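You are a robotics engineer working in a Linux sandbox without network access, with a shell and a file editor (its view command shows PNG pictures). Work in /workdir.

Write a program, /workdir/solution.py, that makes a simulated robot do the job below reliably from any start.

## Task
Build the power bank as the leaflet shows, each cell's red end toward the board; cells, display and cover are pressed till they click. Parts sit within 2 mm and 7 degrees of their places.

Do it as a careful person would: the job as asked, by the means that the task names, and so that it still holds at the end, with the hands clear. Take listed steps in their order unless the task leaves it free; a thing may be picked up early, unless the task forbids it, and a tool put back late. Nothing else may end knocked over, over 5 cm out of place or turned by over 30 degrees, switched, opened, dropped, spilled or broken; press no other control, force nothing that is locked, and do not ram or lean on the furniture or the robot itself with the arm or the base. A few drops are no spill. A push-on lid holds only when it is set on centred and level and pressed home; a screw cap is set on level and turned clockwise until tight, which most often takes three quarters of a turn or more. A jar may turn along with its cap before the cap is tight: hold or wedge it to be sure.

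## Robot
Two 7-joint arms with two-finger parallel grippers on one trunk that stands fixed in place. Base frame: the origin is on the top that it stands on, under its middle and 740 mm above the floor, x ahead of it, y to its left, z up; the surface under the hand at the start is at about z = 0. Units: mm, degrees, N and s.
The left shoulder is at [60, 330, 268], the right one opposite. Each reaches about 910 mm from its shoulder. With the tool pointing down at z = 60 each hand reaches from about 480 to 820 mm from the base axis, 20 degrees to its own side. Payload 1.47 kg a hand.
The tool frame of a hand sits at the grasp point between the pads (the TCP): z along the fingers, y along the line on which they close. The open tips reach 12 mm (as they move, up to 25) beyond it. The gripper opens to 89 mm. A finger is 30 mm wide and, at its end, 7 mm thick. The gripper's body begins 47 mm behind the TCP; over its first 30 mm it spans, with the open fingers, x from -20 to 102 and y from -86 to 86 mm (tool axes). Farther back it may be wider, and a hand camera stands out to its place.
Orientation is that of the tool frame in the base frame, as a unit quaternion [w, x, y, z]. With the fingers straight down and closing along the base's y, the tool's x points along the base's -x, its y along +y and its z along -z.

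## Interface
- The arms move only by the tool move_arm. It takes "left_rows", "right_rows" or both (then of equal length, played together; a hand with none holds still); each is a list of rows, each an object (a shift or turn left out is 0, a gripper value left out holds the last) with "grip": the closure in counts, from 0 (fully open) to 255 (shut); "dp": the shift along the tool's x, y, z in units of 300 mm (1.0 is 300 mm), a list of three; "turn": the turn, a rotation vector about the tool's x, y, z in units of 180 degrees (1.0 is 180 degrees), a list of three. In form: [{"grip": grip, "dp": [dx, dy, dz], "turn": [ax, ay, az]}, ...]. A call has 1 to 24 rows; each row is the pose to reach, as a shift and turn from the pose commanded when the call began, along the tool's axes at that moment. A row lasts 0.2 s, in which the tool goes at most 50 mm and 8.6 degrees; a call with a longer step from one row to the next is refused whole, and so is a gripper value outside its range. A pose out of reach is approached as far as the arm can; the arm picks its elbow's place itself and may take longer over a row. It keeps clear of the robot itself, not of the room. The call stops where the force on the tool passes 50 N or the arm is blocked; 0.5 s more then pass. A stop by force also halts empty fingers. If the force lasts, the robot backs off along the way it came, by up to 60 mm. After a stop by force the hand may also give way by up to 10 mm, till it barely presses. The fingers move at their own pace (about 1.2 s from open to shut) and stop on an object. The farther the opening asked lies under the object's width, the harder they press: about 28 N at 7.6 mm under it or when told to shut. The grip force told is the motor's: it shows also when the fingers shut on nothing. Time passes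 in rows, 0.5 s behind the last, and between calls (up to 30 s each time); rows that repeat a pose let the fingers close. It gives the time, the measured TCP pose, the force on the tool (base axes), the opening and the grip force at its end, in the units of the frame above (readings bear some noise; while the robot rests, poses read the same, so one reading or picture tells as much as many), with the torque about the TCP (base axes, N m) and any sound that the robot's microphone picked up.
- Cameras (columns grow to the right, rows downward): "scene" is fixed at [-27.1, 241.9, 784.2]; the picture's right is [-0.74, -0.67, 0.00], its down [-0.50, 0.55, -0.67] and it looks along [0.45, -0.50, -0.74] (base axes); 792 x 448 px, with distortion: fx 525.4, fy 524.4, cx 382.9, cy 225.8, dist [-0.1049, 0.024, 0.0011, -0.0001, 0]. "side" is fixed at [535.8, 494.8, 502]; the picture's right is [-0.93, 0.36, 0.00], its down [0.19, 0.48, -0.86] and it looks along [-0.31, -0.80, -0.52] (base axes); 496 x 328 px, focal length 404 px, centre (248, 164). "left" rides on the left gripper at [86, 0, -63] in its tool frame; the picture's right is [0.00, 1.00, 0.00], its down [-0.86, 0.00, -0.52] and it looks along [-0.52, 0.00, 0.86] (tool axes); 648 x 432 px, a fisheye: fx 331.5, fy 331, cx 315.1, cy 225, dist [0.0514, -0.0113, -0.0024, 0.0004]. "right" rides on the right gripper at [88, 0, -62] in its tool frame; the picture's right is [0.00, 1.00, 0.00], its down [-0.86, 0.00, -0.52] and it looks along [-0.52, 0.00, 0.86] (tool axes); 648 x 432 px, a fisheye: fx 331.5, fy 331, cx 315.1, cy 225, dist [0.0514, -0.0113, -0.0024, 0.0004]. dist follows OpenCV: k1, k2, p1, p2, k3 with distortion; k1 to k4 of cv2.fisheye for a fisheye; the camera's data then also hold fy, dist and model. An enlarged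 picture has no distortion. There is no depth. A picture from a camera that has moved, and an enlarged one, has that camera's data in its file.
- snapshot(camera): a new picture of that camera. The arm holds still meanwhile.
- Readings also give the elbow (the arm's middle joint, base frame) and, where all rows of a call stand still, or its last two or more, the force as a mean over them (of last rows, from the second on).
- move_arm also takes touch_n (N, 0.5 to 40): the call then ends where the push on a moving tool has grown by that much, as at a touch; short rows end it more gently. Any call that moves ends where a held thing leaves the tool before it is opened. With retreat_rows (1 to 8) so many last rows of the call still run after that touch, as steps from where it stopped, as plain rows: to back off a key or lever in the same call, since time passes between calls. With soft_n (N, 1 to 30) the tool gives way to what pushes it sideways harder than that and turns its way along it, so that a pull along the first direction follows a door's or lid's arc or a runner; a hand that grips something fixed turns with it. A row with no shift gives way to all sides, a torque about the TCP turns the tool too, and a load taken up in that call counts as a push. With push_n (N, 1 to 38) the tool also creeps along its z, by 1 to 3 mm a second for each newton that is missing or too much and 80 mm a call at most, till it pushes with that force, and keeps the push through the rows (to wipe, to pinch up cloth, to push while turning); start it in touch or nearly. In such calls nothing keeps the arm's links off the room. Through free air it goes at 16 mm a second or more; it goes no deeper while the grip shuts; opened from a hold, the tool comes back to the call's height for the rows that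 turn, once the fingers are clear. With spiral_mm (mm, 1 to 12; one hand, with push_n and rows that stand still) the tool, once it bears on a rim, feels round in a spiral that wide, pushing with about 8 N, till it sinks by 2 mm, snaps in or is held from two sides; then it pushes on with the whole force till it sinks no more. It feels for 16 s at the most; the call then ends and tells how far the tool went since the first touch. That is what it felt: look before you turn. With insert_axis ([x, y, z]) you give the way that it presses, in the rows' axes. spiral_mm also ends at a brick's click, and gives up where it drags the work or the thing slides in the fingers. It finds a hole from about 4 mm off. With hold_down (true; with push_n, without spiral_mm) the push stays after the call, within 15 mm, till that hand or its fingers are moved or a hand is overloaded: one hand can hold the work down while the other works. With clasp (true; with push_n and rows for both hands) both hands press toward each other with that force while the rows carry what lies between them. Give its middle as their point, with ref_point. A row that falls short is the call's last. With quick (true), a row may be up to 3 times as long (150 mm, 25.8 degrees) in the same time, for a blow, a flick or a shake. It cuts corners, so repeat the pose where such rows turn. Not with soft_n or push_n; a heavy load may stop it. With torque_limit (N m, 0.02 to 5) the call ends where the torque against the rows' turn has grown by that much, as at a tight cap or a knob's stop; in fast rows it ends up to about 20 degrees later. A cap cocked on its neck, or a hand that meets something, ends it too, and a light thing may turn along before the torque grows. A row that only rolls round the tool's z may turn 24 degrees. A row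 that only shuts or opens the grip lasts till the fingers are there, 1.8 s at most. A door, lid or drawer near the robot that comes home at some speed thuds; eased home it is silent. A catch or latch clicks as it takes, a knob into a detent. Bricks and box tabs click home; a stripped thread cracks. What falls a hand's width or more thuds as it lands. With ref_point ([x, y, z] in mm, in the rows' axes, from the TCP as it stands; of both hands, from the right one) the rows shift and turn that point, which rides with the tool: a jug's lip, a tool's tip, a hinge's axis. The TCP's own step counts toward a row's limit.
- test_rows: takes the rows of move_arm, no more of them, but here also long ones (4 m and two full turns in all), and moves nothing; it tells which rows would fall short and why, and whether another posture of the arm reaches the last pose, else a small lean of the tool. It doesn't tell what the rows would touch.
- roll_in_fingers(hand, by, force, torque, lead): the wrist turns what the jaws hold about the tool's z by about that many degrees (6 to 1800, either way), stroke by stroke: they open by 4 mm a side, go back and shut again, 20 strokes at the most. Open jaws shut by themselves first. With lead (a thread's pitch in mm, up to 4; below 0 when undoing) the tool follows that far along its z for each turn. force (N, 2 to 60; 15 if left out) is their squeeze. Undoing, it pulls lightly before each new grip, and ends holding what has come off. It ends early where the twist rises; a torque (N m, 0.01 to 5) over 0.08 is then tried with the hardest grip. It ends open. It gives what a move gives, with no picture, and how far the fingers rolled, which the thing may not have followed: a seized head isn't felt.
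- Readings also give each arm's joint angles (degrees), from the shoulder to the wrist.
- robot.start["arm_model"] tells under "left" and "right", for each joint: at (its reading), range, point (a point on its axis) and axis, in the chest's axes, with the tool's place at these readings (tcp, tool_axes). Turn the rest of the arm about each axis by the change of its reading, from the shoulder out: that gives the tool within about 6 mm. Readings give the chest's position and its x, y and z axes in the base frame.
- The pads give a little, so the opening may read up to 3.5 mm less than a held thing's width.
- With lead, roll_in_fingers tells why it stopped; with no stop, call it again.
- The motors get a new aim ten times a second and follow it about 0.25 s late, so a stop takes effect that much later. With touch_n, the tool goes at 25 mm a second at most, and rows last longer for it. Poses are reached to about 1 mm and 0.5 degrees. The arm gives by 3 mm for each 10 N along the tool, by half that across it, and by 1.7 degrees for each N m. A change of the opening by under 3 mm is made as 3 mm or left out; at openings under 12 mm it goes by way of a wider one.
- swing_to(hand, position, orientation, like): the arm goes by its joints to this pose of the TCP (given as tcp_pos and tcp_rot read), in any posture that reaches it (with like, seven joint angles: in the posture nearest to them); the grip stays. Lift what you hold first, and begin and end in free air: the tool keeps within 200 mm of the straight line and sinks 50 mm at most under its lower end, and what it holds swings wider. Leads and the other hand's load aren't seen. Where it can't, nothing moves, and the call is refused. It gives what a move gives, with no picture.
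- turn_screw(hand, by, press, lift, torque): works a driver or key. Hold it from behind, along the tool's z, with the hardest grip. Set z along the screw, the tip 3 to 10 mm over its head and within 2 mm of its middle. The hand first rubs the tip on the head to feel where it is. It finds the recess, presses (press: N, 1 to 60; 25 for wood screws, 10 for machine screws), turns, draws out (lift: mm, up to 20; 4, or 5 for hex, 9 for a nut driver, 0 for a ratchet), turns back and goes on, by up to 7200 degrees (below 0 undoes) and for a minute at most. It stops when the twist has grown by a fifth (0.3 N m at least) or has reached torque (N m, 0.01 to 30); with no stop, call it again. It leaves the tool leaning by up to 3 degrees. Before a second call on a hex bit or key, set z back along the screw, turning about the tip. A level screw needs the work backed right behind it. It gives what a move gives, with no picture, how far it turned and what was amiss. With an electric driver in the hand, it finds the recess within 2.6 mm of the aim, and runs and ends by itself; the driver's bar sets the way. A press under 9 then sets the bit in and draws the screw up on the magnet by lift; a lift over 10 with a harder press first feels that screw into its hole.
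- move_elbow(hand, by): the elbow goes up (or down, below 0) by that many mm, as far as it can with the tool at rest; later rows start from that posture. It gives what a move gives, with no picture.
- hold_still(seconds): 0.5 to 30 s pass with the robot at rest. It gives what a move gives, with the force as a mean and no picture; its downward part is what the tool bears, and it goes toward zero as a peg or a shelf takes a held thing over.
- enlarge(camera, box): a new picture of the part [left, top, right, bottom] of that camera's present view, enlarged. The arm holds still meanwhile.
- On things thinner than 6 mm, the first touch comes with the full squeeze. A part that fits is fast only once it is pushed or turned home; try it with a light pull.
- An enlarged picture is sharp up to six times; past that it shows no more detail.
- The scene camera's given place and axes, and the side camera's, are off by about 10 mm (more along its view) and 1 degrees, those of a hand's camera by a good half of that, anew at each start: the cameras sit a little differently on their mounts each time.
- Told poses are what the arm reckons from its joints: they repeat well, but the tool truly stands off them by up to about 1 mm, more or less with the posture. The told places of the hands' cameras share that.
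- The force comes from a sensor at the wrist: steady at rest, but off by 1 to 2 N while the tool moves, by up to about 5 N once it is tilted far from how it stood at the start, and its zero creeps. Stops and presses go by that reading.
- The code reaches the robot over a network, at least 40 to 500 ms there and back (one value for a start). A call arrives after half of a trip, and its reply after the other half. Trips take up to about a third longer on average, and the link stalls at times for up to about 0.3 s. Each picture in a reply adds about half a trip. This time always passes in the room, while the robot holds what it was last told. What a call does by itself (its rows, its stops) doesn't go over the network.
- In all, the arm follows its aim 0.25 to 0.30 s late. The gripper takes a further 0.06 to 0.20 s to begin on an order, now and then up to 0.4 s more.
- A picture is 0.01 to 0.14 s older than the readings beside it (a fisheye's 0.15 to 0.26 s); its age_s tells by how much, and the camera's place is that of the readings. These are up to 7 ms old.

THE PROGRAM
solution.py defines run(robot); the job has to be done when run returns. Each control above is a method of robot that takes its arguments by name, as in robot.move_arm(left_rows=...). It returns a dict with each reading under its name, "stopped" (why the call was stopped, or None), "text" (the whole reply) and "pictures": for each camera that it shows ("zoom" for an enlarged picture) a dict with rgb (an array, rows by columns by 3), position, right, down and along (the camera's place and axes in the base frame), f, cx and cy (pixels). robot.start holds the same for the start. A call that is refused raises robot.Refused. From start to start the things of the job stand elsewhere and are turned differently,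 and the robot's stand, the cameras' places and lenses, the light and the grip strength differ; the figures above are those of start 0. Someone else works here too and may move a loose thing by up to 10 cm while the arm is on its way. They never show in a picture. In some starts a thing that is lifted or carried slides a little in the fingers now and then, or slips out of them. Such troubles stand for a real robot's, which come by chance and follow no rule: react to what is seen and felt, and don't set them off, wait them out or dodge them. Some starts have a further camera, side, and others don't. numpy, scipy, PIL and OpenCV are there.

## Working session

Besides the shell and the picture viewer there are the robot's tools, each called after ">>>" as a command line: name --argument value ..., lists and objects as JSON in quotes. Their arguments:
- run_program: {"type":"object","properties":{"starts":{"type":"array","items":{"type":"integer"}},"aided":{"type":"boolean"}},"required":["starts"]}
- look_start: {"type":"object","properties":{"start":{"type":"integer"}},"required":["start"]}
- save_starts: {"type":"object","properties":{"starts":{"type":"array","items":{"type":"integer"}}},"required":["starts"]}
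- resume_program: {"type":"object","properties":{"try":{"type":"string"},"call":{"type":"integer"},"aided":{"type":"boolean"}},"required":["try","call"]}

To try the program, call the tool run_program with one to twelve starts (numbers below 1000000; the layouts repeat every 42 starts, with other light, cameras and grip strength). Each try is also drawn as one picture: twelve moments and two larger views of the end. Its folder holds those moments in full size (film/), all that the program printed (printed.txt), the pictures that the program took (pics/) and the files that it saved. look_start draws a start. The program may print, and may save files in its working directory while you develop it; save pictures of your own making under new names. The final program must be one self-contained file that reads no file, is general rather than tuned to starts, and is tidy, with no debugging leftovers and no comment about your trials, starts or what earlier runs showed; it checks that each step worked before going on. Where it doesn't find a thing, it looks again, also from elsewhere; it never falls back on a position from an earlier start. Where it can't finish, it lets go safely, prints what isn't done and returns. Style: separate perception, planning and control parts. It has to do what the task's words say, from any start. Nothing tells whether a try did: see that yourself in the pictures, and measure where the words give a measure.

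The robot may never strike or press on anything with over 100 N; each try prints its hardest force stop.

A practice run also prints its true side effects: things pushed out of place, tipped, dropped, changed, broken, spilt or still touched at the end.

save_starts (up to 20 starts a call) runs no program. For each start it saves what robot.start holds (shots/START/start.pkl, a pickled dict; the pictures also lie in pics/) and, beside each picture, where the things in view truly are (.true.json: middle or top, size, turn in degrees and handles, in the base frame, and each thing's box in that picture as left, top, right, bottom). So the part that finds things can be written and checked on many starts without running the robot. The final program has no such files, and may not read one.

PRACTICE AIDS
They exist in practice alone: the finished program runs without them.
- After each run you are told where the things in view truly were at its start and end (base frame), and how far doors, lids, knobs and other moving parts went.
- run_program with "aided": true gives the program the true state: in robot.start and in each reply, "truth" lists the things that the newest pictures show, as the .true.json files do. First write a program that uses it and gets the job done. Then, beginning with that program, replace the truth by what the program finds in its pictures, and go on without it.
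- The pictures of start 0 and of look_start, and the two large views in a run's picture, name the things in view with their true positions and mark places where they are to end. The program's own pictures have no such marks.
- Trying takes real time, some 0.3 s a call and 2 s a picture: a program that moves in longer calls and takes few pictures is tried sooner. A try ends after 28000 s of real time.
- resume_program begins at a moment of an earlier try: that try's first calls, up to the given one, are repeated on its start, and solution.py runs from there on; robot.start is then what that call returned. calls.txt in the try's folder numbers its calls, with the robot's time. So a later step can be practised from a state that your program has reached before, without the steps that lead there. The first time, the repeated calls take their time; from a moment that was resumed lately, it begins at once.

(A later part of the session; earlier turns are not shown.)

```bash
cd /workdir && cat src/g_plan.py src/h_grips.py
```

```text
    def follow(self, angles, paths, slack=0.0):
        """The postures along paths of tool poses (path, step, 4, 4), and which paths the arm can keep to."""
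        postures, kept = np.empty((*paths.shape[:2], 7)), np.ones(len(paths), bool)
        angles = np.broadcast_to(angles, (len(paths), 7))
        for index in range(paths.shape[1]):
            after, gaps = self.step(self.step(angles, paths[:, index])[0], paths[:, index])
            kept &= (gaps < 7 + slack) & (np.abs(after - angles).max(axis=1) < 22 + slack)
            postures[:, index] = angles = after
        return postures, kept


def spheres_along(a, b, radius, count):
    return np.c_[np.linspace(a, b, count), np.full(count, radius)]


# Spheres round the links, by link, from the shoulder with all joints at zero.
LINK_SPHERES = {0: spheres_along((0, 0, -250), (0, 0, 0), 50, 7),
                1: np.r_[spheres_along((0, 65, 0), (0, 65, 130), 52, 4), [(0, 0, 170, 50)]],
                2: spheres_along((10, 0, 220), (52, 0, 293), 52, 2),
                3: np.r_[spheres_along((52, -70, 293), (0, -65, 370), 52, 2), [(-25, -20, 430, 52)]],
                4: [(-25, 0, 500, 46), (-25, -35, 570, 44), (-25, -35, 635, 42)],
                5: [(-25, 0, 635, 42), (-63, 0, 645, 46), (-101, 0, 635, 46), (-101, 0, 690, 42)]}
DOWN = np.diag([-1.0, 1.0, -1.0])
OPEN = 89.0


def tip_reach(width):
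    """How far the finger tips reach beyond the TCP; they swing on an arc."""
    return np.sqrt(55 ** 2 - (width / 2 - 9) ** 2) - 30.05


def hand_spheres(width):
    """Points on the fingers and spheres round the rest of the hand, in the tool frame."""
    half, tip = width / 2, tip_reach(width)
    one_side = [(x, half + y, tip + z, 0) for x in np.linspace(-15, 15, 5) for y, z in ((0, 0), (7, 0))]
    one_side += [(x, half + 13, tip + z, 0) for x in (-15, 0, 15) for z in (-11, -30)]
    one_side += [(0, half + 17, tip - 48, 17), (0, 39 + 0.37 * width, -36 - 0.33 * width, 18),
                 (0, 24, -72, 33), (0, 10, -115, 39)]
    middle = [(0, 0, -172, 55), (-40, 0, -94, 26), (-40, 0, -112, 26), (94, 0, -81, 22), (65, 0, -115, 12)]
    return np.r_[one_side, np.multiply(one_side, (1, -1, 1, 1)), middle]


def course_of(tool):
    """A tool pose as position, heading and lean (about the base's x and y), which blend well."""
    axis = np.cross((0, 0, -1), tool[:3, 2])
    lean = unit(axis) * np.degrees(np.arctan2(np.linalg.norm(axis), -tool[2, 2]))
    return np.r_[tool[:3, 3], yaw_of(rotvec(-lean) @ tool[:3, :3] @ DOWN), lean[:2]]


def poses_of(courses):
    courses = np.atleast_2d(courses)
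    result = np.tile(np.eye(4), (len(courses), 1, 1))
    result[:, :3, :3] = rotvec(courses[:, [4, 5, 3]] * (1, 1, 0)) @ rotvec(courses[:, [3]] * (0, 0, 1)) @ DOWN
    result[:, :3, 3] = courses[:, :3]
    return result


def path_through(courses, stride=30.0, turn=7.0):
    """Tool poses, one a row, from the first course through the others."""
    steps = [courses[0]]
    for a, b in zip(courses[:-1], courses[1:]):
        count = max(np.linalg.norm((b - a)[:3]) / stride, np.linalg.norm((b - a)[3:]) / turn)
        steps.extend(np.linspace(a, b, int(np.ceil(count - 1e-3)) + 1)[1:])
    return poses_of(np.array(steps))


def courses_through(*tools):
    """The courses of tool poses, each reached from the last by the shorter turn."""
    courses = np.array([course_of(tool) for tool in tools])
    courses[:, 3] = np.unwrap(courses[:, 3], period=360)
    return courses


def straight_path(start, goal, stride=30.0):
    return path_through(courses_through(start, goal), stride)


@dataclass(eq=False)
class Load:
    """What moves with the tool: the fingers' opening and perhaps a part, placed in the tool frame."""
    width: float
    shape: Shape = None
    place: np.ndarray = None

    def spheres(self):
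        points = np.zeros((0, 3)) if self.shape is None else apply(self.place, self.shape.outline())
        return np.r_[hand_spheres(self.width), np.c_[points, np.zeros(len(points))]]


class Room:
    """The bench with its walls, the robot's own stand, the resting arm and the leaflet."""
    SIDE_WALL = -500.0

    def __init__(self, own_base, other_base):
        self.own_base, self.other_base = own_base[:2], other_base[:2]
        self.leaflet = None

    def gap(self, points):
        """Distance of points from all that stands fast, but for the table top and the arm in use."""
        x, y, z = np.moveaxis(points, -1, 0)
        gaps = [y - self.SIDE_WALL - 3,
                np.maximum(np.hypot(x, y) - 62, z - 80),
                box_distance(points, np.eye(4), (-92, -36, 72), (92, 36, 122)),
                segment_distance(points, (0, 0, 110), (-170, 0, 820)) - 28,
                np.linalg.norm(points[..., :2] - self.other_base, axis=-1) - 125,
                np.maximum(self.other_base[1] - 45 - y, 320 - z)]
        if self.leaflet is None:
            return np.min([*gaps, np.maximum(415 - x, 415 - x + (z - 10) * 0.73) * 0.8, 575 - x], axis=0)
        back_wall = self.leaflet.pose[0, 3] + Leaflet.high[1] - 45 * (z > 240)
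        return np.min([*gaps, self.leaflet.gap(points) - 4, back_wall - x], axis=0)

    def base_gap(self, points):
        return np.maximum(np.linalg.norm(points[..., :2] - self.own_base, axis=-1) - 68, points[..., 2] - 18)


@dataclass
class Move:
    """One move of a plan: through free air, or straight."""
    goal: np.ndarray
    load: Load
    things: tuple = ()
    free: bool = False


@dataclass
class Beginning:
    """The posture from which a plan begins, and whether the arm has to swing into it first."""
    angles: np.ndarray
    tool: np.ndarray
    swing: bool = False


class Planner:
    """Finds ways on which the arm, the hand and what it holds stay clear of everything."""
    HUB = np.array([335.0, -50.0, 100.0])
    VIAS = ((330, -150), (360, -280), (270, -120), (420, -400))
    SWIVELS = (15, -20, 50, -55, 85)
    JOINT_MARGIN = 4.0

    def __init__(self, arm, room):
        self.arm, self.room = arm, room
        self.owners = np.array([link for link, group in LINK_SPHERES.items() for _ in group])
        spheres = np.concatenate(list(LINK_SPHERES.values()))
        self.centres, self.radii = spheres[:, :3] + arm.shoulder, spheres[:, 3]
        # At the hub the arm can change its posture while the hand stays nearly in place.
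        hub = poses_of(np.r_[self.HUB, 180 + self.bearing(self.HUB), 0, 0])
        self.hub = hub[0]
        self.hub_postures = [arm.solve(self.seeds(hub, swivel), hub)[0][0] for swivel in self.SWIVELS]

    def bearing(self, points):
        away = np.asarray(points)[..., :2] - self.arm.shoulder[:2]
        return np.degrees(np.arctan2(away[..., 1], away[..., 0]))

    # ---- clearances; each is a margin that must not fall below zero

    def hand_margins(self, tools, load, things):
        """Margins of the hand's spheres at tool poses (..., 4, 4), and their places."""
        spheres = load.spheres()
        points = spheres[:, :3] @ np.swapaxes(tools[..., :3, :3], -1, -2) + tools[..., None, :3, 3]
        gaps = np.minimum(self.room.gap(points), self.room.base_gap(points))
        hand = np.arange(len(spheres)) < len(hand_spheres(load.width))
        low = hand & (points[..., 2] - spheres[:, 3] < 60)
        if low.any():
            near = points[low]
            gaps[low] = np.min([gaps[low], near[:, 2] - 1.2, *(thing.gap(near) - 0.8 for thing in things)], axis=0)
        return gaps - spheres[:, 3] + 8 * ~hand, points

    def margins(self, postures, load, things):
        """Margins of the hand, the links and the joints in postures (n, 7)."""
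        links = self.arm.links(postures)
        hand, points = self.hand_margins(links[:, 6] @ self.arm.tool, load, things)
        moved = links[:, self.owners]
        centres = np.einsum('nsab,sb->nsa', moved[..., :3, :3], self.centres) + moved[..., :3, 3]
        inner, outer = self.owners <= 1, self.owners >= 5
        walls = (self.room.gap(centres) - self.radii - np.where(self.owners <= 3, 22, 8))[:, self.owners > 0]
        ends = np.concatenate([points, centres[:, outer]], axis=1)
        sizes = np.r_[load.spheres()[:, 3], self.radii[outer]]
        own = np.min([np.linalg.norm(ends - centre[:, None], axis=-1) - radius for centre, radius
                      in zip(centres[:, inner].swapaxes(0, 1), self.radii[inner])], axis=0) - sizes - 12
        joints = np.minimum(postures - self.arm.limits[:, 0], self.arm.limits[:, 1] - postures)
        return np.concatenate([hand, walls, own, joints - self.JOINT_MARGIN], axis=1)

    def first_clear(self, angles, paths, load, things=(), slack=0.0):
        """The first of the paths that is clear and the posture at its end, or None.

        A margin that is short already at the start must not grow shorter."""
        length = max(map(len, paths))
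        padded = np.array([path[np.minimum(np.arange(length), len(path) - 1)] for path in paths])
        postures, kept = self.arm.follow(angles, padded, slack)
        kept &= self.arm.room_to_limits(postures).min(axis=1) > 0
        for path, along in zip(itertools.compress(paths, kept), postures[kept]):
            margins = self.margins(along[:len(path)], load, things)
            if np.all(margins >= np.minimum(margins[0], 0) - 0.5 - slack):
                return path, along[-1]
        return None

    # ---- ways through free air

    def lifted(self, tool, load, height):
        spheres = load.spheres()
        lowest = np.min(apply(tool, spheres[:, :3])[:, 2] - spheres[:, 3])
        return course_of(raised(tool, max(0.0, height - lowest)))

    def way(self, angles, start, goal, load, things, slack=0.0):
        """A clear path to the goal: up, across (straight or by the middle of the bench), down."""
        height = max([32.0, *(thing.top + 9 for thing in things)])
        begin, end = course_of(start), course_of(goal)
        a, b = self.lifted(start, load, height), self.lifted(goal, load, height)
        short = wrap(b[3] - a[3])
        direct, detours = [], [[] for _ in self.VIAS]
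        for turn in (short, short - np.copysign(360, short)):
            b[3] = end[3] = a[3] + turn
            direct.append([begin, a, b.copy(), end.copy()])
            for paths, via in zip(detours, self.VIAS):
                for turned, leaned in itertools.product(((0.5, 0.5), (0, 1), (1, 1), (0, 0)), (0, 1)):
                    middle = [np.r_[via, max(a[2], b[2]), a[3] + share * turn, leaned * near[4:]]
                              for share, near in zip(turned, (a, b))]
                    paths.append([begin, a, *middle, b.copy(), end.copy()])
        for group in (direct, *detours):
            paths = [self.kept_high(path_through(courses), load, height, start, goal) for courses in group]
            found = self.first_clear(angles, paths, load, things, slack)
            if found:
                return found
        return None

    @staticmethod
    def kept_high(path, load, height, start, goal):
        """The path raised wherever a turn of the hand would dip its load, but for over its two ends."""
        spheres = load.spheres()
        lowest = np.min(path[:, 2, :3] @ spheres[:, :3].T + path[:, 2, 3:] - spheres[:, 3], axis=1)
        away = np.min([np.abs(path - end)[:, :2].max(axis=(1, 2)) for end in (start, goal)], axis=0) > 1e-3
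        path[:, 2, 3] += away * np.maximum(height - lowest, 0)
        return path

    def path_for(self, angles, start, move, slack=0.0):
        if move.free:
            return self.way(angles, start, move.goal, move.load, move.things, slack)
        return self.first_clear(angles, [straight_path(start, move.goal, 12.0)], move.load, move.things, slack)

    def rehearse(self, angles, start, moves):
        """The posture after these moves, made one after the other; None if the arm can't make them."""
        for move in moves:
            found = self.path_for(angles, start, move)
            if found is None:
                return None
            angles, start = found[1], move.goal
        return angles

    # ---- postures

    def seeds(self, tools, swivel):
        """Rough postures for tool poses, with the elbow swung round by so much."""
        bearing = self.bearing(tools[:, :3, 3])
        heading = np.degrees(np.arctan2(-tools[:, 1, 0], -tools[:, 0, 0]))
        angles = np.tile([0.0, 0, swivel, 130, 0, 50, 0], (len(tools), 1))
        angles[:, 0], angles[:, 6] = bearing - swivel, wrap(180 + bearing - heading)
        return angles * self.arm.signs

    def reachable(self, tools, load):
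        """For each tool pose and swivel: whether a clear posture reaches it."""
        result = np.zeros((len(tools), len(self.SWIVELS)), bool)
        for index, swivel in enumerate(self.SWIVELS):
            angles, reached = self.arm.solve(self.seeds(tools, swivel), tools)
            result[:, index] = reached & (self.margins(angles, load, ()).min(axis=1) >= 0)
        return result

    def beginnings(self, here, swivels):
        """Where a plan may begin: as the arm stands, or at the hub in one of the given swivels."""
        return [here, *(Beginning(angles, self.hub, True) for angles in itertools.compress(self.hub_postures, swivels))]

    def first_possible(self, here, choices):
        """The beginning and the index of the first list of moves that can be made, else None."""
        swivels = [self.reachable(moves[-1].goal[None], moves[-1].load)[0] for moves in choices]
        for stay in (True, False):
            for index, moves in enumerate(choices):
                for begin in self.beginnings(here, swivels[index]) if swivels[index].any() else ():
                    if begin.swing != stay and self.rehearse(begin.angles, begin.tool, moves) is not None:
                        return begin, index
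        return None


@dataclass(eq=False)
class Grip:
    """A tool pose that takes a part, and where the part then is in the tool frame."""
    hold: Hold
    tool: np.ndarray
    place: np.ndarray
    opening: float
    cost: float

    @property
    def hover(self):
        return nudged(self.tool, (0, 0, -55, 0, 0, 0))


def all_grips(thing, tool_now):
    """Every grip of a thing, the plainest first; of equals, the one that the tool needs to turn less for."""
    grips = []
    for hold in thing.shape.holds:
        back, across = pose((0, 0, -tip_reach(hold.width))), rot('z', hold.turn)
        askew = [(thing.pose @ pose(rotation=rot('x', roll) @ rot('z', skew)),
                  abs(roll) * (1 if roll in thing.shape.rolls else 5) + 2 * abs(skew), abs(skew) / 12)
                 for roll in hold.rolls for skew in hold.skews]
        for pitch, flip in itertools.product(np.arange(-hold.pitch, hold.pitch + 1, 10), (0, 180)):
            lean = rot('y', pitch)
            rotation = across @ lean @ rot('z', flip) @ DOWN
            # A leaning finger holds with its lower corner, which therefore comes near the middle.
            corner = 15 * np.sign(pitch) * (max(0.0, 1 - abs(pitch) / 40) * np.eye(3)[0] - lean[:, 0])
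            sink = min(0.07 * abs(pitch), 2.4) * (thing.shape.low[2] < 0)
            for (rank, level), offset in itertools.product(enumerate(hold.levels), hold.offsets):
                tool = pose(across @ (corner + (offset, 0, level - sink)), rotation) @ back
                cost = hold.cost + 0.4 * abs(offset - hold.offsets[0]) + 0.6 * abs(pitch) + 5 * rank
                place = inverse(tool)
                grips += [Grip(hold, part @ tool, place, hold.width + 2 * (play + wider), cost + more + tight)
                          for part, more, wider in askew for play, tight in ((5.5, 0), (2.7, 7))]
    return sorted(grips, key=lambda grip: grip.cost - grip.tool[:3, 0] @ tool_now[:3, 0])


def clear_grips(planner, grips, others):
    """Those of the grips for which the hand has room, each with the swivels that reach it."""
    for first in range(0, len(grips), 120):
        batch, found = grips[first:first + 120], []
        for opening in {grip.opening for grip in batch}:
            group, load = [grip for grip in batch if grip.opening == opening], Load(opening)
            margins = planner.hand_margins(np.array([grip.tool for grip in group]), load, others)[0]
            group = list(itertools.compress(group, margins.min(axis=1) >= 0))
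            if group:
                found += zip(group, planner.reachable(np.array([grip.tool for grip in group]), load))
        yield from sorted((entry for entry in found if entry[1].any()), key=lambda entry: batch.index(entry[0]))


def release_width(width):
    return width + 4.5


def seat_releases(planner, load, seat, things):
    """Tool poses from which the held part can be let go onto its seat, the gentlest first."""
    shape, found = load.shape, []
    falls = np.arange(0, shape.drop + 0.1, 0.5)
    for roll in shape.rolls:
        tools = np.array([seat @ pose((0, 0, shape.proud + fall), rot('x', roll)) @ inverse(load.place)
                          for fall in falls])
        clear = planner.hand_margins(tools, Load(release_width(load.width)), things)[0].min(axis=1) >= 0
        if clear.any():
            found.append((falls[clear][0] + 0.5 * abs(roll), tools[clear][0]))
    return [tool for _, tool in sorted(found, key=lambda entry: entry[0])]


def free_places(planner, shape, things, yaws, ground):
    """Poses at which a part could lie well in reach and well apart from the rest; on even ground first."""
    spots = np.mgrid[200:430:20, -330:-30:20].reshape(2, -1).T
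    radii = np.linalg.norm(spots - planner.arm.shoulder[:2], axis=1)
    footprint = patch('', (shape.low[0] - 4, shape.high[0] + 4), (shape.low[1] - 12, shape.high[1] + 12), 0, (13, 5))[1]
    found = []
    for (x, y), yaw in itertools.product(spots[(radii > 260) & (radii < 430)], yaws):
        place = flat_pose(x, y, 1.5 - shape.low[2], yaw)
        points = apply(place, footprint)
        if planner.room.gap(points).min() > 70 and all(thing.gap(points).min() > 12 for thing in things):
            found.append((ground.roughness(points), place))
    return [place for _, place in sorted(found, key=lambda entry: entry[0])]


def pick_moves(thing, grip, others):
    empty, held = Load(grip.opening), Load(grip.hold.width, thing.shape, grip.place)
    return [Move(grip.hover, empty, (thing, *others), free=True), Move(grip.tool, empty, others),
            Move(grip.hover, held, others)]


def place_moves(load, release, others):
    return [Move(raised(release, 40), load, others, free=True), Move(release, load, others)]


@dataclass
class Transfer:
    begin: Beginning
    grip: Grip
    release: np.ndarray


def plan_transfer(planner, here, thing, grips, others, releases):
    """A way to take a thing by one of the grips and bring it to one of releases(load)."""
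    tried = []
    for grip, swivels in clear_grips(planner, grips, others):
        if sum(angle_between(grip.tool, tool) < 1 for tool in tried) >= 2:
            continue
        load = Load(grip.hold.width, thing.shape, grip.place)
        goals = releases(load)[:24]
        if len(goals):
            goals = list(itertools.compress(goals, planner.reachable(np.array(goals), load).any(axis=1)))[:3]
        if not goals:
            continue
        for begin in planner.beginnings(here, swivels):
            angles = planner.rehearse(begin.angles, begin.tool, pick_moves(thing, grip, others))
            for goal in goals if angles is not None else ():
                if planner.rehearse(angles, grip.hover, place_moves(load, goal, others)) is not None:
                    return Transfer(begin, grip, goal)
        tried.append(grip.tool)
        if len(tried) > 30:
            break
    return None


def press_poses(thing, tool_now):
    """Tool poses that put the shut finger tips on the middle of a part; along it and least turned first."""
    top = thing.pose @ pose((0, 0, thing.shape.high[2]))
    tools = [top @ pose(rotation=rot('z', turn) @ DOWN) @ pose((0, 0, -tip_reach(0))) for turn in range(0, 360, 30)]
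    return sorted(tools, key=lambda tool: -tool[:3, 0] @ tool_now[:3, 0] - 9 * abs(tool[:3, 0] @ top[:3, 0]))


def workable(planner, place):
    """Whether the hand can bring every part to a case that lies at this pose, and press it."""
    for shape, seat in STEPS:
        part = Thing(shape, place @ seat)
        plain = [grip for grip in all_grips(part, planner.hub) if grip.cost <= 12]
        if (next(clear_grips(planner, plain, ()), None) is None
                or not planner.reachable(np.array(press_poses(part, planner.hub)), Load(0)).any()):
            return False
    return True


def look_pose(mount, point, distance_mm, heading, pitch=0.0, roll=0.0):
    """The tool pose from which the camera (at 'mount' in the tool frame) has a point in its middle."""
    rotation = rot('z', heading) @ DOWN @ rot('y', pitch) @ rot('x', roll)
    return pose(point - rotation @ apply(mount, (0, 0, distance_mm)), rotation)


def looks_at(planner, mount, load, point, distance_mm):
    """The tool poses in reach from which the camera sees a point; the plainest first."""
    tools = np.array([look_pose(mount, point, distance_mm, 180 + planner.bearing(point) + turn, pitch, roll)
                      for pitch, roll in ((0, 0), (20, 0), (5, 20), (5, -20), (-15, 0), (35, 0))
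                      for turn in (0, 35, -35, 70, -70, 105, -105, 140, -140)])
    return tools[planner.reachable(tools, load).any(axis=1)]


def most_varied(tools, count):
    """Some of the tool poses that differ most in their turn, in the order of their headings."""
    chosen = list(tools[:1])
    while len(chosen) < min(count, len(tools)):
        ways = np.array([np.r_[tool[:3, 0], 3 * tool[:3, 2]] for tool in (*chosen, *tools)])
        gaps = np.linalg.norm(ways[len(chosen):, None] - ways[:len(chosen)], axis=-1).min(axis=1)
        chosen.append(tools[gaps.argmax()])
    return sorted(chosen, key=lambda tool: wrap(course_of(tool)[3] - course_of(tools[0])[3]))


def vantage(planner, bearing, radius, height, pitch):
    """A tool pose high over the bench, with the camera on the side away from the arm's base."""
    x, y, _ = planner.arm.shoulder + rot('z', bearing) @ (radius, 0, 0)
    return pose((x, y, height), rot('z', bearing + 180) @ DOWN @ rot('y', pitch))
```

```bash
cd /workdir && cat src/i_hand.py dev.py lg.sh ed.py tmp/fits.py tmp/plantest.py; ls runs tmp | head -150
```

```text
# ======================================================================== control

class Trouble(Exception):
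    """Something didn't go as planned; the step begins again with a fresh look."""


class Hand:
    """One hand with its camera: its last readings, its moves and its pictures."""

    def __init__(self, robot, side):
        self.robot, self.side = robot, side
        self.camera, self.clicks, self.settled = Camera(), 0, True
        self._read(robot.start)
        self.lens = View(robot.snapshot(camera=side)['pictures'][side], self.camera)
        self.mount = inverse(self.pose) @ self.lens.told

    def _read(self, reply):
        w, x, y, z = reply[self.side + '_tcp_rot']
        self.pose = pose(reply[self.side + '_tcp_pos'], Rotation.from_quat((x, y, z, w)).as_matrix())
        self.angles = np.array(reply[self.side + '_joint angles'], float)
        self.force = np.array(reply[self.side + '_wrist_force'], float)
        self.width, self.stopped = reply[self.side + '_width'], reply['stopped']
        self.clicks += any(word in str(reply.get('heard')) for word in ('snap', 'click'))

    def _call(self, control, **arguments):
        self.settled = False
        try:
            self._read(control(**arguments))
        except self.robot.Refused as refusal:
            raise Trouble(f'the robot refused a move: {refusal}') from None

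    def _rows(self, rows, **options):
        self._call(self.robot.move_arm, **{self.side + '_rows': rows}, **options)

    def run(self, path, **options):
        """Go along tool poses that begin at the present one; tells whether nothing stopped the hand."""
        for first in range(1, len(path), 24):
            goals = path[first:first + 24]
            steps = [difference(self.pose, goal) for goal in goals]
            self._rows([{'dp': (step[:3] / 300).tolist(), 'turn': (step[3:] / 180).tolist()} for step in steps],
                       **options)
            if self.stopped or distance(self.pose, goals[-1]) > 8 or angle_between(self.pose, goals[-1]) > 4:
                return False
        return True

    def straight(self, goal, stride=20.0, **options):
        return self.run(straight_path(self.pose, goal, stride), **options)

    def set_width(self, width):
        self._rows([{'grip': int(np.clip(round(255 * (1 - width / OPEN)), 0, 255))}])

    def swing(self, tool, angles):
        x, y, z, w = Rotation.from_matrix(tool[:3, :3]).as_quat().tolist()
        self._call(self.robot.swing_to, hand=self.side, position=tool[:3, 3].tolist(),
                   orientation=[w, x, y, z], like=angles.tolist())

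    def settle(self):
        if not self.settled:
            self._call(self.robot.hold_still, seconds=0.5)
            self.settled = True

    def _view(self, picture):
        view, half, tip = View(picture, self.camera), self.width / 2, tip_reach(self.width)
        for sign in (-1, 1):
            for inner, outer, low, high in ((1.2, 13, -40, tip + 1), (1.2, 36, -60, tip - 30)):
                ys = sorted((sign * (half + inner), sign * (half + outer)))
                view.blockers.append((self.pose, (-16.5, ys[0], low), (16.5, ys[1], high)))
        view.blockers.append((self.pose, (-21, -60, -120), (21, 60, -44)))
        return view

    def snapshot(self):
        self.settle()
        return self._view(self.robot.snapshot(camera=self.side)['pictures'][self.side])

    def zoom(self, points, margin=6.0):
        """An enlarged picture round some points, which has 'margin' mm to spare; None if they're out of view."""
        self.settle()
        eye = nudged(self.pose @ self.mount, self.camera.error)
        pixels = self.lens.project(points, eye)
        spare = margin * self.lens.focal[0] / np.linalg.norm(np.mean(points, axis=0) - eye[:3, 3])
        low, high = np.maximum(pixels.min(axis=0) - spare, 0), np.minimum(pixels.max(axis=0) + spare, self.lens.size)
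        if np.any(high - low < 8):
            return None
        size = np.minimum(max(108, *(high - low)), self.lens.size)
        corner = np.clip((low + high - size) / 2, 0, self.lens.size - size)
        box = np.r_[corner, corner + size].tolist()
        return self._view(self.robot.enlarge(camera=self.side, box=box)['pictures']['zoom'])


def park(hand, arm):
    """Raise the hand that isn't needed and swing it out to its own side."""
    begin = course_of(hand.pose)
    away = begin[:2] - arm.shoulder[:2]
    bearing, goal = np.degrees(np.arctan2(away[1], away[0])), 25.0
    courses = [begin, np.r_[begin[:2] - 40 * unit(away), max(begin[2], 380), begin[3:]]]
    for share in (0.33, 0.67, 1):
        turn = share * (goal - bearing)
        radius = (1 - share) * (np.linalg.norm(away) - 40) + share * 330
        place = arm.shoulder + rot('z', bearing + turn) @ (radius, 0, 0)
        courses.append(np.r_[place[:2], 400, begin[3] + turn, 0, 0])
    return hand.run(path_through(courses))


class Pilot:
    """Moves the working hand along planned ways and knows what it holds."""

    def __init__(self, hand, planner):
        self.hand, self.planner = hand, planner
        self.held = None

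    @property
    def load(self):
        return self.held or Load(self.hand.width)

    @property
    def carried(self):
        return Thing(self.held.shape, self.hand.pose @ self.held.place)

    @property
    def here(self):
        return Beginning(self.hand.angles, self.hand.pose)

    def make(self, move):
        hand = self.hand
        found = (self.planner.path_for(hand.angles, hand.pose, move)
                 or self.planner.path_for(hand.angles, hand.pose, move, slack=5))
        if found is None:
            raise Trouble('there is no clear way')
        if not hand.run(found[0]):
            raise Trouble(hand.stopped or 'the arm fell short')

    def begin(self, begin, things):
        if begin.swing:
            self.make(Move(begin.tool, self.load, things, free=True))
            self.hand.swing(begin.tool, begin.angles)

    def go_to_any(self, goals, things):
        """Go through free air to the first of these tool poses that can be reached; tells whether one could."""
        choices = [[Move(goal, self.load, things, free=True)] for goal in goals]
        found = self.planner.first_possible(self.here, choices)
        if found:
            self.begin(found[0], things)
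            self.make(choices[found[1]][0])
        return found is not None

    def feel_to(self, goal, force, stride=2.0):
        """Go straight toward a pose until something is touched; tells how many mm are left."""
        self.hand.straight(goal, stride, touch_n=force)
        return distance(self.hand.pose, goal) if self.hand.stopped else 0.0

    def back_off(self, length=45.0):
        """Draw the hand back: along the fingers if it is empty, straight up if it holds something."""
        hand = self.hand
        goal = raised(hand.pose, length) if self.held else nudged(hand.pose, (0, 0, -length, 0, 0, 0))
        hand.straight(goal, 12.0)

    def holds(self, width):
        return -3.5 < self.hand.width - width < 2.0

    def close_on(self, thing, grip):
        """From near the hover pose: go down round the thing and shut the fingers on it."""
        hand, near = self.hand, nudged(grip.tool, (0, 0, -22, 0, 0, 0))
        if abs(hand.width - grip.opening) > 1.5:
            hand.set_width(grip.opening)
        if not hand.run(path_through(courses_through(hand.pose, nudged(near, (0, 0, -15, 0, 0, 0)), near), 12.0)):
            raise Trouble(hand.stopped or 'the arm fell short')
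        if self.feel_to(grip.tool, 4.0, 2.5) > 2.5:
            raise Trouble(f'the fingers met something on the way to the {thing.shape.name}')
        reached = hand.pose
        hand.set_width(grip.hold.width - 9)
        if not self.holds(grip.hold.width):
            shut = hand.width
            hand.set_width(grip.opening)
            raise Trouble(f'the fingers shut at {shut:.0f} mm, not on the {thing.shape.name}')
        self.held = Load(grip.hold.width, thing.shape, shifted(grip.place, (1, 0, 1) * difference(reached, grip.tool)[:3]))

    def check_hold(self):
        if self.held and not self.holds(self.held.width):
            name, self.held = self.held.shape.name, None
            raise Trouble(f'the {name} slipped out of the fingers')

    def let_go(self):
        """Open the fingers a little and draw them back; gives the thing as it was left."""
        thing = self.carried
        self.hand.set_width(release_width(self.held.width))
        self.held = None
        self.back_off()
        return thing


# ---- development logging
import pickle, time, traceback, sys
np.set_printoptions(precision=1, suppress=True, linewidth=200)
LOG, FITS, CALLS = open('log.txt', 'w'), [], [0, -1]
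def log(*a): print(*a, file=LOG, flush=True)
def ps(p): return '(%.1f %.1f %.1f | %.1f %.1f %.1f)' % (*p[:3, 3], *Rotation.from_matrix(p[:3, :3]).as_euler('xyz', degrees=True))
_print = print
def print(*a, **k):
    _print(*a, **k)
    if not k: _print('!!', *a, file=LOG, flush=True)
class Spy:
    def __init__(s, r): s.r, s.start, s.Refused = r, r.start, r.Refused
    def __getattr__(s, n):
        def f(**k):
            CALLS[0] += 1; CALLS[1] += n in ('snapshot', 'enlarge')
            r = getattr(s.r, n)(**k)
            if n in ('move_arm', 'swing_to', 'hold_still'):
                rows = k.get('right_rows') or []
                log('  #%d %s' % (CALLS[0], n), len(rows), {a: b for a, b in k.items() if a.endswith('_n')}, 'grip %s' % rows[0]['grip'] if rows and 'grip' in rows[0] else '',
                    np.array(r['right_tcp_pos']), 'w', r['right_width'], 'F', np.array(r['right_wrist_force']), r.get('heard') or '', (r['stopped'] or '')[:75].replace('(right hand): the force on the tool changed by as much as was asked','TOUCH')[:60], np.round(r['right_joint angles']).astype(int) if len(rows) > 8 or n == 'swing_to' else '', k.get('like', '') and np.round(k['like']))
            return r
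        return f
_hv = Hand._view
def _view(self, picture):
    v = _hv(self, picture); v.call, v.tool, v.width = CALLS[1], self.pose, self.width
    v.meta = {k: x for k, x in picture.items() if k != 'rgb'}
    if v.model: log('  snapshot p%d' % v.call, ps(self.pose))
    return v
Hand._view = _view
_locate = locate
def locate(view, shape, guess, span, turn, spread=None, axis=2):
    f = _locate(view, shape, guess, span, turn, spread, axis); who = sys._getframe(1).f_code.co_name
    if view is not None:
        FITS.append(dict(call=view.call, meta=view.meta, tool=view.tool, width=view.width, error=view.camera.error.copy(), blockers=view.blockers, shape=shape.name,
                         guess=guess, span=span, turn=turn, spread=spread, axis=axis, pose=f.pose, q=f.quality, n=f.count, who=who))
    log('  fit p%s %s %s span %d q %.2f n %d' % (getattr(view, 'call', None), who, shape.name, span, f.quality, f.count), ps(f.pose), 'd', difference(guess, f.pose))
    return f
_cal = calibrate
def calibrate(camera, sightings):
    r = _cal(camera, sightings); log('calibrated', len(sightings), np.round(camera.error, 2).tolist(), ps(r[0]), 'residual %.2f' % r[1]); return r
def traced(cls, name, show=lambda s, a, r: ''):
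    f = getattr(cls, name)
    def g(s, *a, **k):
        t = time.process_time(); log('>', name, *[x.name if isinstance(x, Shape) else x.shape.name + ps(x.pose) for x in a if isinstance(x, (Shape, Thing))])
        r = f(s, *a, **k); log('<', name, '%.1fs' % (time.process_time() - t), show(s, a, r)); return r
    setattr(cls, name, g)
traced(Builder, 'plan', lambda s, a, r: r and 'cost %.0f open %.1f swing %s %s' % (r.grip.cost, r.grip.opening, r.begin.swing, ps(r.grip.tool)))
for n in ('fetch', 'place', 'press_home', 'lay_down', 'shift'): traced(Builder, n)
traced(Scout, 'sweep', lambda s, a, r: 'leaflet %.2f %s' % (s.leaflet_score, s.planner.room.leaflet and ps(s.planner.room.leaflet.pose)))
_ro = Builder.rests_on
def rests_on(s, part, seat):
    r = _ro(s, part, seat); d = difference(s.scout.case.pose @ seat, part.pose)
    if np.linalg.norm(d[:3]) < 20: log('rests_on', part.shape.name, d, r)
    return r
Builder.rests_on = rests_on
_run = run
def run(robot):
    try: _run(Spy(robot))
    except Exception: print(traceback.format_exc()[-1500:])
    finally: pickle.dump(FITS, open('fits.pkl', 'wb')); _print('calls', CALLS[0], 'pictures', CALLS[1] + 1, 'cpu %.0f' % time.process_time())
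# usage: lg.sh run_start from to  (compact log)
grep -v "^  #.*\(move_arm [0-9]* {}  \|hold_still\)" runs/$1/log.txt | grep -v "^< \(fetch\|place\|press_home\|lay_down\|shift\)\|^> plan\|^> sweep" | cut -c1-${4:-170} | sed -n "$2,$3p"
import glob
def sub(old,new,files=None):
    """replace a unique piece of text in whichever source file has it"""
    hits=[(f,open(f).read()) for f in (files or sorted(glob.glob('/workdir/src/*.py'))+['/workdir/dev.py'])]
    hits=[(f,s) for f,s in hits if old in s]
    assert len(hits)==1 and hits[0][1].count(old)==1,('no unique match',[(f,s.count(old)) for f,s in hits],old[:80])
    f,s=hits[0]; open(f,'w').write(s.replace(old,new))
def block(begin,end,new):
    """replace from 'begin' up to (not including) 'end' (None: to the end of the file)"""
    hits=[(f,open(f).read()) for f in sorted(glob.glob('/workdir/src/*.py'))]
    hits=[(f,s) for f,s in hits if begin in s]
    assert len(hits)==1 and hits[0][1].count(begin)==1,('no unique match',begin)
    f,s=hits[0]; a=s.index(begin); b=len(s) if end is None else s.index(end,a+1); open(f,'w').write(s[:a]+new+s[b:])
import sys; sys.path.insert(0,'.'); sys.path.insert(0,'tmp')
from full import *
import pickle,glob,os
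from mont import mont
np.set_printoptions(precision=2,suppress=True,linewidth=200)
SHP={s.name:s for s in (CASE,BOARD,DISPLAY,CELL,COVER)}
def rundir(r): return glob.glob('runs/%s*'%r)[0] if not os.path.isdir(r) else r
def pics(r): return [f for f in sorted(glob.glob(rundir(r)+'/pics/*.png'),key=lambda f:int(os.path.basename(f).split('_')[0])) if not os.path.basename(f).startswith('000')]
def load(r):
    F=pickle.load(open(rundir(r)+'/fits.pkl','rb')); P=pics(r)
    for f in F: f['file']=P[f['call']] if f['call']<len(P) else None; f['run']=r
    return F
def view(f):
    cam=Camera(); cam.error=f['error']; v=View(dict(f['meta'],rgb=cv2.imread(f['file'])[...,::-1]),cam); v.blockers=list(f['blockers']); return v
def draw(v,sh,pl,size=480,gamma=0.7,crop=1.2):
    im=(255*(v.rgb[...,::-1]/255.)**gamma).astype(np.uint8).copy()
    u=np.clip(v.project(apply(pl,sh.outline())),0,v.size); c=(u.min(0)+u.max(0))/2; h=max((u.max(0)-u.min(0)).max()/2*crop,20)
    if not crop: c=v.size/2; h=v.size.max()/2
    k=size/(2*h); M=np.array([[k,0,size/2-k*c[0]],[0,k,size/2-k*c[1]]]); im=cv2.warpAffine(im,M,(size,size),flags=cv2.INTER_CUBIC)
    e,px,n=visible_edges(v,sh,pl); m=match_edges(v,sh,pl,0.4); tol=max(0.9,0.25*v.pixels_per_mm(pl[:3,3])); ok={tuple(p) for p in m.points[np.abs(m.gaps(pl))<tol]} if len(m.points) else set()
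    for p,q in zip(px,e.points): cv2.circle(im,tuple(np.round((p*k+M[:,2])*16).astype(int).tolist()),14,(0,255,0) if tuple(q) in ok else (0,255,255),-1,cv2.LINE_AA,4)
    return im
def label(im,t): cv2.putText(im,t,(4,16),0,0.5,(255,255,255),3); cv2.putText(im,t,(4,16),0,0.5,(0,0,0),1); return im
if __name__=='__main__':
    ims=[]; crop=1.2
    for a in sys.argv[1:]:
        if a=='full': crop=0; continue
        if '_' in a: F=load(a); continue
        fs=[f for f in F if f['call']==int(a)]
        if not fs: ims.append(label(cv2.resize(cv2.imread(pics(F[0]['run'])[int(a)]),(480,320)),'p'+a)); continue
        f=max(fs,key=lambda f:f['q']); ims.append(label(draw(view(f),SHP[f['shape']],f['pose'],crop=crop),'%s p%s %s q%.2f n%d'%(f['run'],a,f['shape'],f['q'],f['n'])))
    mont(ims,'tmp/a.png',3,1)
import sys,time; sys.path.insert(0,'.'); sys.path.insert(0,'tmp')
from full import *
from truth import things as tth, start
np.set_printoptions(precision=1,suppress=True,linewidth=200)
def tp(t):
    c=np.array(t['centre']); 
    if 'cell' not in t['name']: c[2]=t['foot_top_z'][0]
    else: c[2]=max(c[2],9.2)
    return pose(c,rot('z',t['yaw']))
SH={'purple cell':CELL,'power bank case':CASE,'power bank cover':COVER,'charger board':BOARD,'charge display':DISPLAY,'power bank leaflet':LEAFLET}
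def setup(s):
    d=start(s); arm=Arm(d,'right'); room=Room(arm.shoulder,Arm(d,'left').shoulder); T={}
    for t in tth(s):
        if t['name'] in SH:
            p=tp(t)
            if t['name'] in('power bank case','power bank cover'): p[2,3]=t['centre'][2]-6.8
            T.setdefault(SH[t['name']].name,[]).append(Thing(SH[t['name']],p))
    room.leaflet=T['leaflet'][0]
    return d,Planner(arm,room),T
def worst(P,q,load,things=()):
    m=P.margins(np.atleast_2d(q),load,things); nh=len(load.spheres()); nw=int((P.owners>0).sum()); no=nh+int((P.owners>=5).sum())
    i,j=np.unravel_index(m.argmin(),m.shape)
    n='hand%s'%load.spheres()[j] if j<nh else 'wall link%d'%P.owners[P.owners>0][j-nh] if j<nh+nw else 'own%d'%(j-nh-nw) if j<nh+nw+no else 'joint%d'%(j-nh-nw-no+1)
    return '%.1f@%d %s'%(m.min(),i,n)
runs:
003_start0
004_start1
005_start1
006_start23
007_start13
008_start23
009_start23
010_start23
011_start23
012_start23
013_start23
014_start23
015_start23
016_start23
017_start23
018_start0
018_start16
018_start17
018_start26
018_start5
018_start9
019_start23
020_start23
021_start23
022_start0
022_start1
022_start2
022_start3

tmp:
a.png
b.png
bview.py
c.png
cal0.py
cal23.npy
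core.py
ex_ctl.py
findtest.py
fits.py
full.py
geo_common.py
geofit.py
geofit2.py
hubdev.py
hubs.py
kin0.py
leaf.py
m.png
m.py
o2.py
ortho.py
ov.py
ov2.py
p1.txt
p2.txt
picktest.py
plantest.py
t1.py
t2.py
top.py
tune.py
w3.py
why.py
why2.py
```

```bash
cd /workdir && grep -n "p47\|p43" runs/022_start3/log.txt | head; sh lg.sh 022_start3 30 130 200
```

```text
187:  fit p43 refit board span 3 q 0.27 n 198 (364.0 -73.5 15.9 | 2.8 5.3 -97.7) d [-3.6  2.3  1.2 -0.1 -1.5 -5.1]
188:  fit p43 refit board span 12 q 0.74 n 198 (366.1 -73.3 7.4 | 0.2 17.3 -93.6) d [-2.9  4.  -7.3 -3.  10.7 -1.5]
202:  fit p47 refit case span 3 q 0.07 n 287 (363.6 -135.9 4.3 | -0.9 0.3 -91.0) d [-1.7 -1.   1.  -0.7  0.4  0.1]
203:  fit p47 refit case span 12 q 0.13 n 298 (367.2 -126.5 4.6 | 0.4 -0.7 -85.7) d [-11.1   2.4   1.3   0.6  -0.6   5.4]
  fit p22 scan display span 8 q 1.00 n 212 (408.1 50.8 8.8 | 0.6 -0.7 -120.7) d [ 1.3  0.7  1.8  0.6 -0.7 -1.9]
< sweep 1.6s leaflet 0.77 (611.1 -126.5 0.0 | 0.0 0.0 -90.5)
> fetch board
< plan 0.2s cost 0 open 47.0 swing False (346.3 98.0 27.3 | -178.8 0.9 60.1)
  #58 move_arm 1 {} grip 120 [ 368.9 -186.4  320.6] w 47.3 F [ 0.4  0.  -0.9]    
  fit p23 refit board span 3 q 0.44 n 198 (348.4 95.1 7.8 | 0.1 -2.7 -120.4) d [-2.9  3.6  7.4  1.3 -1.8 -0.5]
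  fit p23 refit board span 12 q 0.99 n 198 (344.8 88.9 8.7 | -0.1 1.7 -120.5) d [ 4.4  3.6  8.1  1.1  2.5 -0.6]
< plan 0.2s cost 0 open 47.0 swing False (346.4 91.6 35.6 | -179.9 -1.7 59.5)
  #63 move_arm 10 {'touch_n': 4.0}  [347.1  91.2  35.1] w 47.3 F [0.1 0.1 0. ]   [ 24  28  32 120 -24  36  13] 
  #64 move_arm 1 {} grip 178 [347.   91.2  35.2] w 35.6 F [0.1 0.1 0.3]    
> place board
  fit p24 refit_held board span 2 q 0.93 n 120 (361.5 -66.8 47.1 | 0.7 -6.9 -90.1) d [ 0.8 -0.3  0.6  0.6 -6.6 -0.4]
  fit p25 refit case span 3 q 0.89 n 322 (361.7 -137.9 3.4 | -0.1 -0.2 -89.9) d [-0.1  0.3  0.2  0.1 -0.1  0. ]
> lay_down
  #71 move_arm 20 {'touch_n': 4.0}  [201.2 -47.9  37.4] w 27.3 F [ 0.5  0.3 -0.3]  stopped in row 14 (right hand): the held thing left the tool [ 16 -10  52 164  35  19 -54] 
  #72 move_arm 1 {} grip 139 [201.2 -47.9  37.3] w 40.0 F [0.4 0.1 0.1]    
  fit p26 refit board span 3 q 0.90 n 198 (200.6 -53.6 -1.7 | 0.1 -4.1 -87.7) d [  4.2   0.  -13.    0.2  -4.5   2.5]
!! board: the fingers have no room at the seat
> fetch board
< plan 0.1s cost 6 open 47.0 swing False (200.4 -48.2 27.0 | 179.9 -5.9 92.4)
  #76 move_arm 1 {} grip 120 [201.2 -53.7  82.1] w 47.3 F [ 0.3  0.1 -0.3]    
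  fit p27 refit board span 3 q 0.86 n 198 (200.7 -53.9 -2.1 | -0.3 -5.0 -87.7) d [ 0.3  0.  -0.4 -0.4 -0.9 -0.1]
< plan 0.1s cost 6 open 47.0 swing False (200.6 -48.0 26.6 | -179.7 -5.0 92.2)
  #81 move_arm 9 {'touch_n': 4.0}  [200.7 -47.4  27.1] w 47.3 F [ 0.5 -0.1 -0.2]   [ 12  -6  56 163  24  17 -48] 
  #82 move_arm 1 {} grip 178 [200.6 -47.5  27.1] w 36.1 F [ 0.3  0.1 -0.1]    
> place board
!! board: stopped in row 7 (right hand): the held thing left the tool; the commanded pose is now the measured one
!! the board slipped out of the fingers
  snapshot p28 (300.4 -89.4 299.6 | 179.9 -0.1 44.9)
  fit p29 scan board span 8 q 0.76 n 188 (345.0 -48.1 5.3 | 0.4 -2.6 90.1) d [-1.7  1.7 -1.7  0.4 -2.6  1.2]
< sweep 1.1s leaflet 0.77 (611.1 -126.5 0.0 | 0.0 0.0 -90.5)
> fetch board
< plan 0.1s cost 14 open 47.0 swing False (345.2 -47.9 35.8 | -179.6 17.4 90.2)
  #89 move_arm 1 {} grip 120 [300.4 -89.4 299.5] w 47.3 F [ 0.   0.3 -0.2]    
  fit p30 refit board span 3 q 0.70 n 188 (347.0 -44.4 11.3 | -1.7 -12.6 86.2) d [  4.   -2.    5.8  -2.6 -10.   -4. ]
  fit p30 refit board span 12 q 0.74 n 188 (346.5 -48.2 13.1 | -5.5 3.4 90.3) d [ 0.3 -1.5  7.7 -5.9  6.   0.5]
  fit p31 refit case span 3 q 0.88 n 416 (361.7 -137.4 3.7 | -0.3 -0.2 -89.9) d [-0.5 -0.1  0.4 -0.2  0.   0. ]
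< plan 0.2s cost 6 open 47.0 swing False (345.5 -53.9 38.9 | 178.4 -2.6 85.9)
  #94 move_arm 1 {} grip 120 [345.  -31.3  88.4] w 47.3 F [-0.6  0.3  0. ]    
  fit p32 refit board span 3 q 0.77 n 188 (346.4 -48.1 12.9 | -5.1 -0.6 90.3) d [-3.2  0.3  2.4 -3.  11.8  4.8]
  fit p33 refit case span 3 q 0.91 n 417 (361.6 -137.8 3.5 | -0.2 -0.1 -89.9) d [ 0.4 -0.1 -0.2  0.1  0.1 -0. ]
< plan 0.2s cost 0 open 47.0 swing False (344.0 -52.4 39.6 | 174.9 -0.6 90.3)
  #100 move_arm 9 {'touch_n': 4.0}  [344.6 -52.5  39.3] w 47.3 F [-0.3  0.3 -0.1]   [ -1   9  44 147 -24  24 -26] 
  #101 move_arm 1 {} grip 178 [344.6 -52.5  39.4] w 35.6 F [-0.1 -0.1  0.1]    
> place board
  fit p34 refit_held board span 2 q 0.97 n 114 (360.6 -63.7 44.9 | -0.5 5.4 -89.9) d [-2.8 -0.6 -1.8 -0.7  5.4 -0.2]
  fit p35 refit case span 3 q 0.96 n 476 (361.5 -137.5 3.0 | -0.2 -0.1 -89.9) d [-0.3 -0.1 -0.5 -0.  -0.1 -0. ]
  fit p36 refit_held board span 2 q 1.00 n 114 (361.5 -66.1 19.1 | -0.7 -2.9 -89.8) d [ 0.3 -0.1  0.8 -0.3 -2.8  0.2]
  fit p37 refit case span 3 q 0.96 n 471 (361.4 -137.4 3.0 | -0.2 -0.1 -89.9) d [-0.1 -0.  -0.  -0.   0.1 -0. ]
  #113 move_arm 4 {'touch_n': 4.0}  [361.9 -62.5  41.3] w 35.6 F [-0.1  0.3  0.2]  stopped in row 4 (right hand): the force on the tool changed  
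  #114 move_arm 1 {} grip 139 [361.8 -62.5  41.3] w 40.0 F [-0.2  0.2  0.1]    
  fit p38 refit board span 3 q 0.55 n 188 (361.8 -67.5 14.1 | 1.8 -0.3 -90.9) d [ 1.6  0.4  4.2  2.  -0.3 -1. ]
  fit p38 refit board span 12 q 0.77 n 188 (361.9 -76.4 14.8 | 2.9 6.7 -91.2) d [10.6  0.5  4.9  3.2  6.8 -1.4]
  fit p39 refit case span 3 q 0.87 n 566 (361.7 -137.7 3.1 | -0.2 -0.1 -89.9) d [ 0.3  0.3  0.1 -0.  -0.   0. ]
rests_on board [10.3  0.2  4.8  3.2  6.8 -1.5] False
!! board: the board lies askew
rests_on board [10.3  0.2  4.8  3.2  6.8 -1.5] False
> fetch board
< plan 0.2s cost 0 open 47.0 swing False (360.6 -75.6 41.9 | -177.1 6.7 -91.2)
  #119 move_arm 1 {} grip 120 [361.2 -60.3  85.9] w 47.3 F [-0.2  0.4 -0.1]    
  fit p40 refit board span 3 q 0.78 n 188 (361.6 -76.8 14.1 | 3.4 6.5 -92.4) d [ 0.4 -0.4 -0.6  0.7 -0.3 -1.2]
  fit p41 refit case span 3 q 0.87 n 584 (361.7 -137.6 3.1 | -0.2 -0.1 -89.9) d [-0.1 -0.   0.1  0.1 -0.  -0. ]
  fit p42 refit cell span 3 q 0.99 n 171 (441.8 -111.8 12.9 | -0.0 0.3 118.1) d [-0.2 -0.2 -1.   0.   0.2 -0.3]
< plan 0.1s cost 0 open 47.0 swing False (360.0 -75.8 41.2 | -176.6 6.5 -92.4)
  #126 move_arm 9 {'touch_n': 4.0}  [360.3 -76.3  41.4] w 47.3 F [ 0.4  0.  -0.2]   [  2   6  37 151  -2  18 133] 
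  #127 move_arm 1 {} grip 178 [360.  -75.9  42.2] w 24.9 F [-0.7  0.3  0.9]    
  #128 move_arm 1 {} grip 120 [359.9 -75.9  42.1] w 46.9 F [ 0.5  0.4 -0.2]    
!! board: the fingers shut at 25 mm, not on the board
rests_on board [10.8 -0.1  4.1  3.7  6.5 -2.7] False
> fetch board
< plan 0.2s cost 0 open 47.0 swing False (360.0 -75.8 41.2 | 176.6 -6.5 87.6)
  #130 move_arm 1 {} grip 120 [357.6 -80.7  86.3] w 46.9 F [ 0.1  0.2 -0.4]    
  fit p43 refit board span 3 q 0.27 n 198 (364.0 -73.5 15.9 | 2.8 5.3 -97.7) d [-3.6  2.3  1.2 -0.1 -1.5 -5.1]
  fit p43 refit board span 12 q 0.74 n 198 (366.1 -73.3 7.4 | 0.2 17.3 -93.6) d [-2.9  4.  -7.3 -3.  10.7 -1.5]
  fit p44 refit case span 3 q 0.94 n 580 (364.6 -137.6 3.4 | -0.1 -0.1 -91.1) d [ 0.   2.9  0.2  0.  -0.  -1.2]
  fit p45 refit cell span 3 q 0.83 n 207 (441.9 -111.1 12.8 | -0.0 -0.3 118.4) d [ 0.5 -0.4 -0.  -0.  -0.7  0.4]
< plan 0.1s cost 12 open 47.0 swing False (365.8 -77.0 38.2 | 179.8 2.7 86.3)
  #138 move_arm 9 {'touch_n': 4.0}  [365.8 -77.1  38.4] w 46.9 F [-0.5  0.1  0.4]   [ 18   9  22 143 -11  31 -37] 
  #139 move_arm 1 {} grip 178 [365.8 -77.1  38.6] w 36.3 F [-0.2  0.1  0.4]    
> place board
  fit p46 refit_held board span 2 q 0.93 n 130 (365.7 -67.5 46.2 | -1.4 -2.5 -91.1) d [ 1.8 -0.5  0.5 -1.2 -2.7 -0.2]
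  fit p47 refit case span 3 q 0.07 n 287 (363.6 -135.9 4.3 | -0.9 0.3 -91.0) d [-1.7 -1.   1.  -0.7  0.4  0.1]
  fit p47 refit case span 12 q 0.13 n 298 (367.2 -126.5 4.6 | 0.4 -0.7 -85.7) d [-11.1   2.4   1.3   0.6  -0.6   5.4]
!! board: the case is not where it was
  snapshot p48 (300.4 -88.6 299.7 | 179.7 0.4 45.0)
< sweep 0.4s leaflet 0.77 (611.1 -126.5 0.0 | 0.0 0.0 -90.5)
  #149 swing_to 0 {}  [334.3 -49.9  99.5] w 36.3 F [-0.1  0.5 -0.5]   [  5  -3  40 143   3  39  -2] [ -5.  -4.  50. 143.   5.  39.  -4.]
  snapshot p49 (369.0 -186.3 320.4 | 179.9 -44.9 25.3)
< sweep 0.4s leaflet 0.77 (611.1 -126.5 0.0 | 0.0 0.0 -90.5)
  snapshot p50 (399.5 -329.5 299.8 | 179.9 0.1 -0.3)
< sweep 0.3s leaflet 0.77 (611.1 -126.5 0.0 | 0.0 0.0 -90.5)
  snapshot p51 (303.9 -40.0 320.9 | 180.0 -35.1 49.9)
< sweep 0.4s leaflet 0.77 (611.1 -126.5 0.0 | 0.0 0.0 -90.5)
  snapshot p52 (400.9 -328.8 319.8 | -179.7 -40.0 0.3)
< sweep 0.5s leaflet 0.77 (611.1 -126.5 0.0 | 0.0 0.0 -90.5)
  snapshot p53 (174.6 -18.6 279.3 | 179.8 -0.0 69.6)
< sweep 0.4s leaflet 0.77 (611.1 -126.5 0.0 | 0.0 0.0 -90.5)
  snapshot p54 (331.4 -402.4 279.7 | 180.0 0.2 -14.9)
< sweep 0.3s leaflet 0.77 (611.1 -126.5 0.0 | 0.0 0.0 -90.5)
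  snapshot p55 (300.0 -89.5 300.1 | 179.7 -0.2 45.2)
< sweep 0.4s leaflet 0.77 (611.1 -126.5 0.0 | 0.0 0.0 -90.5)
```

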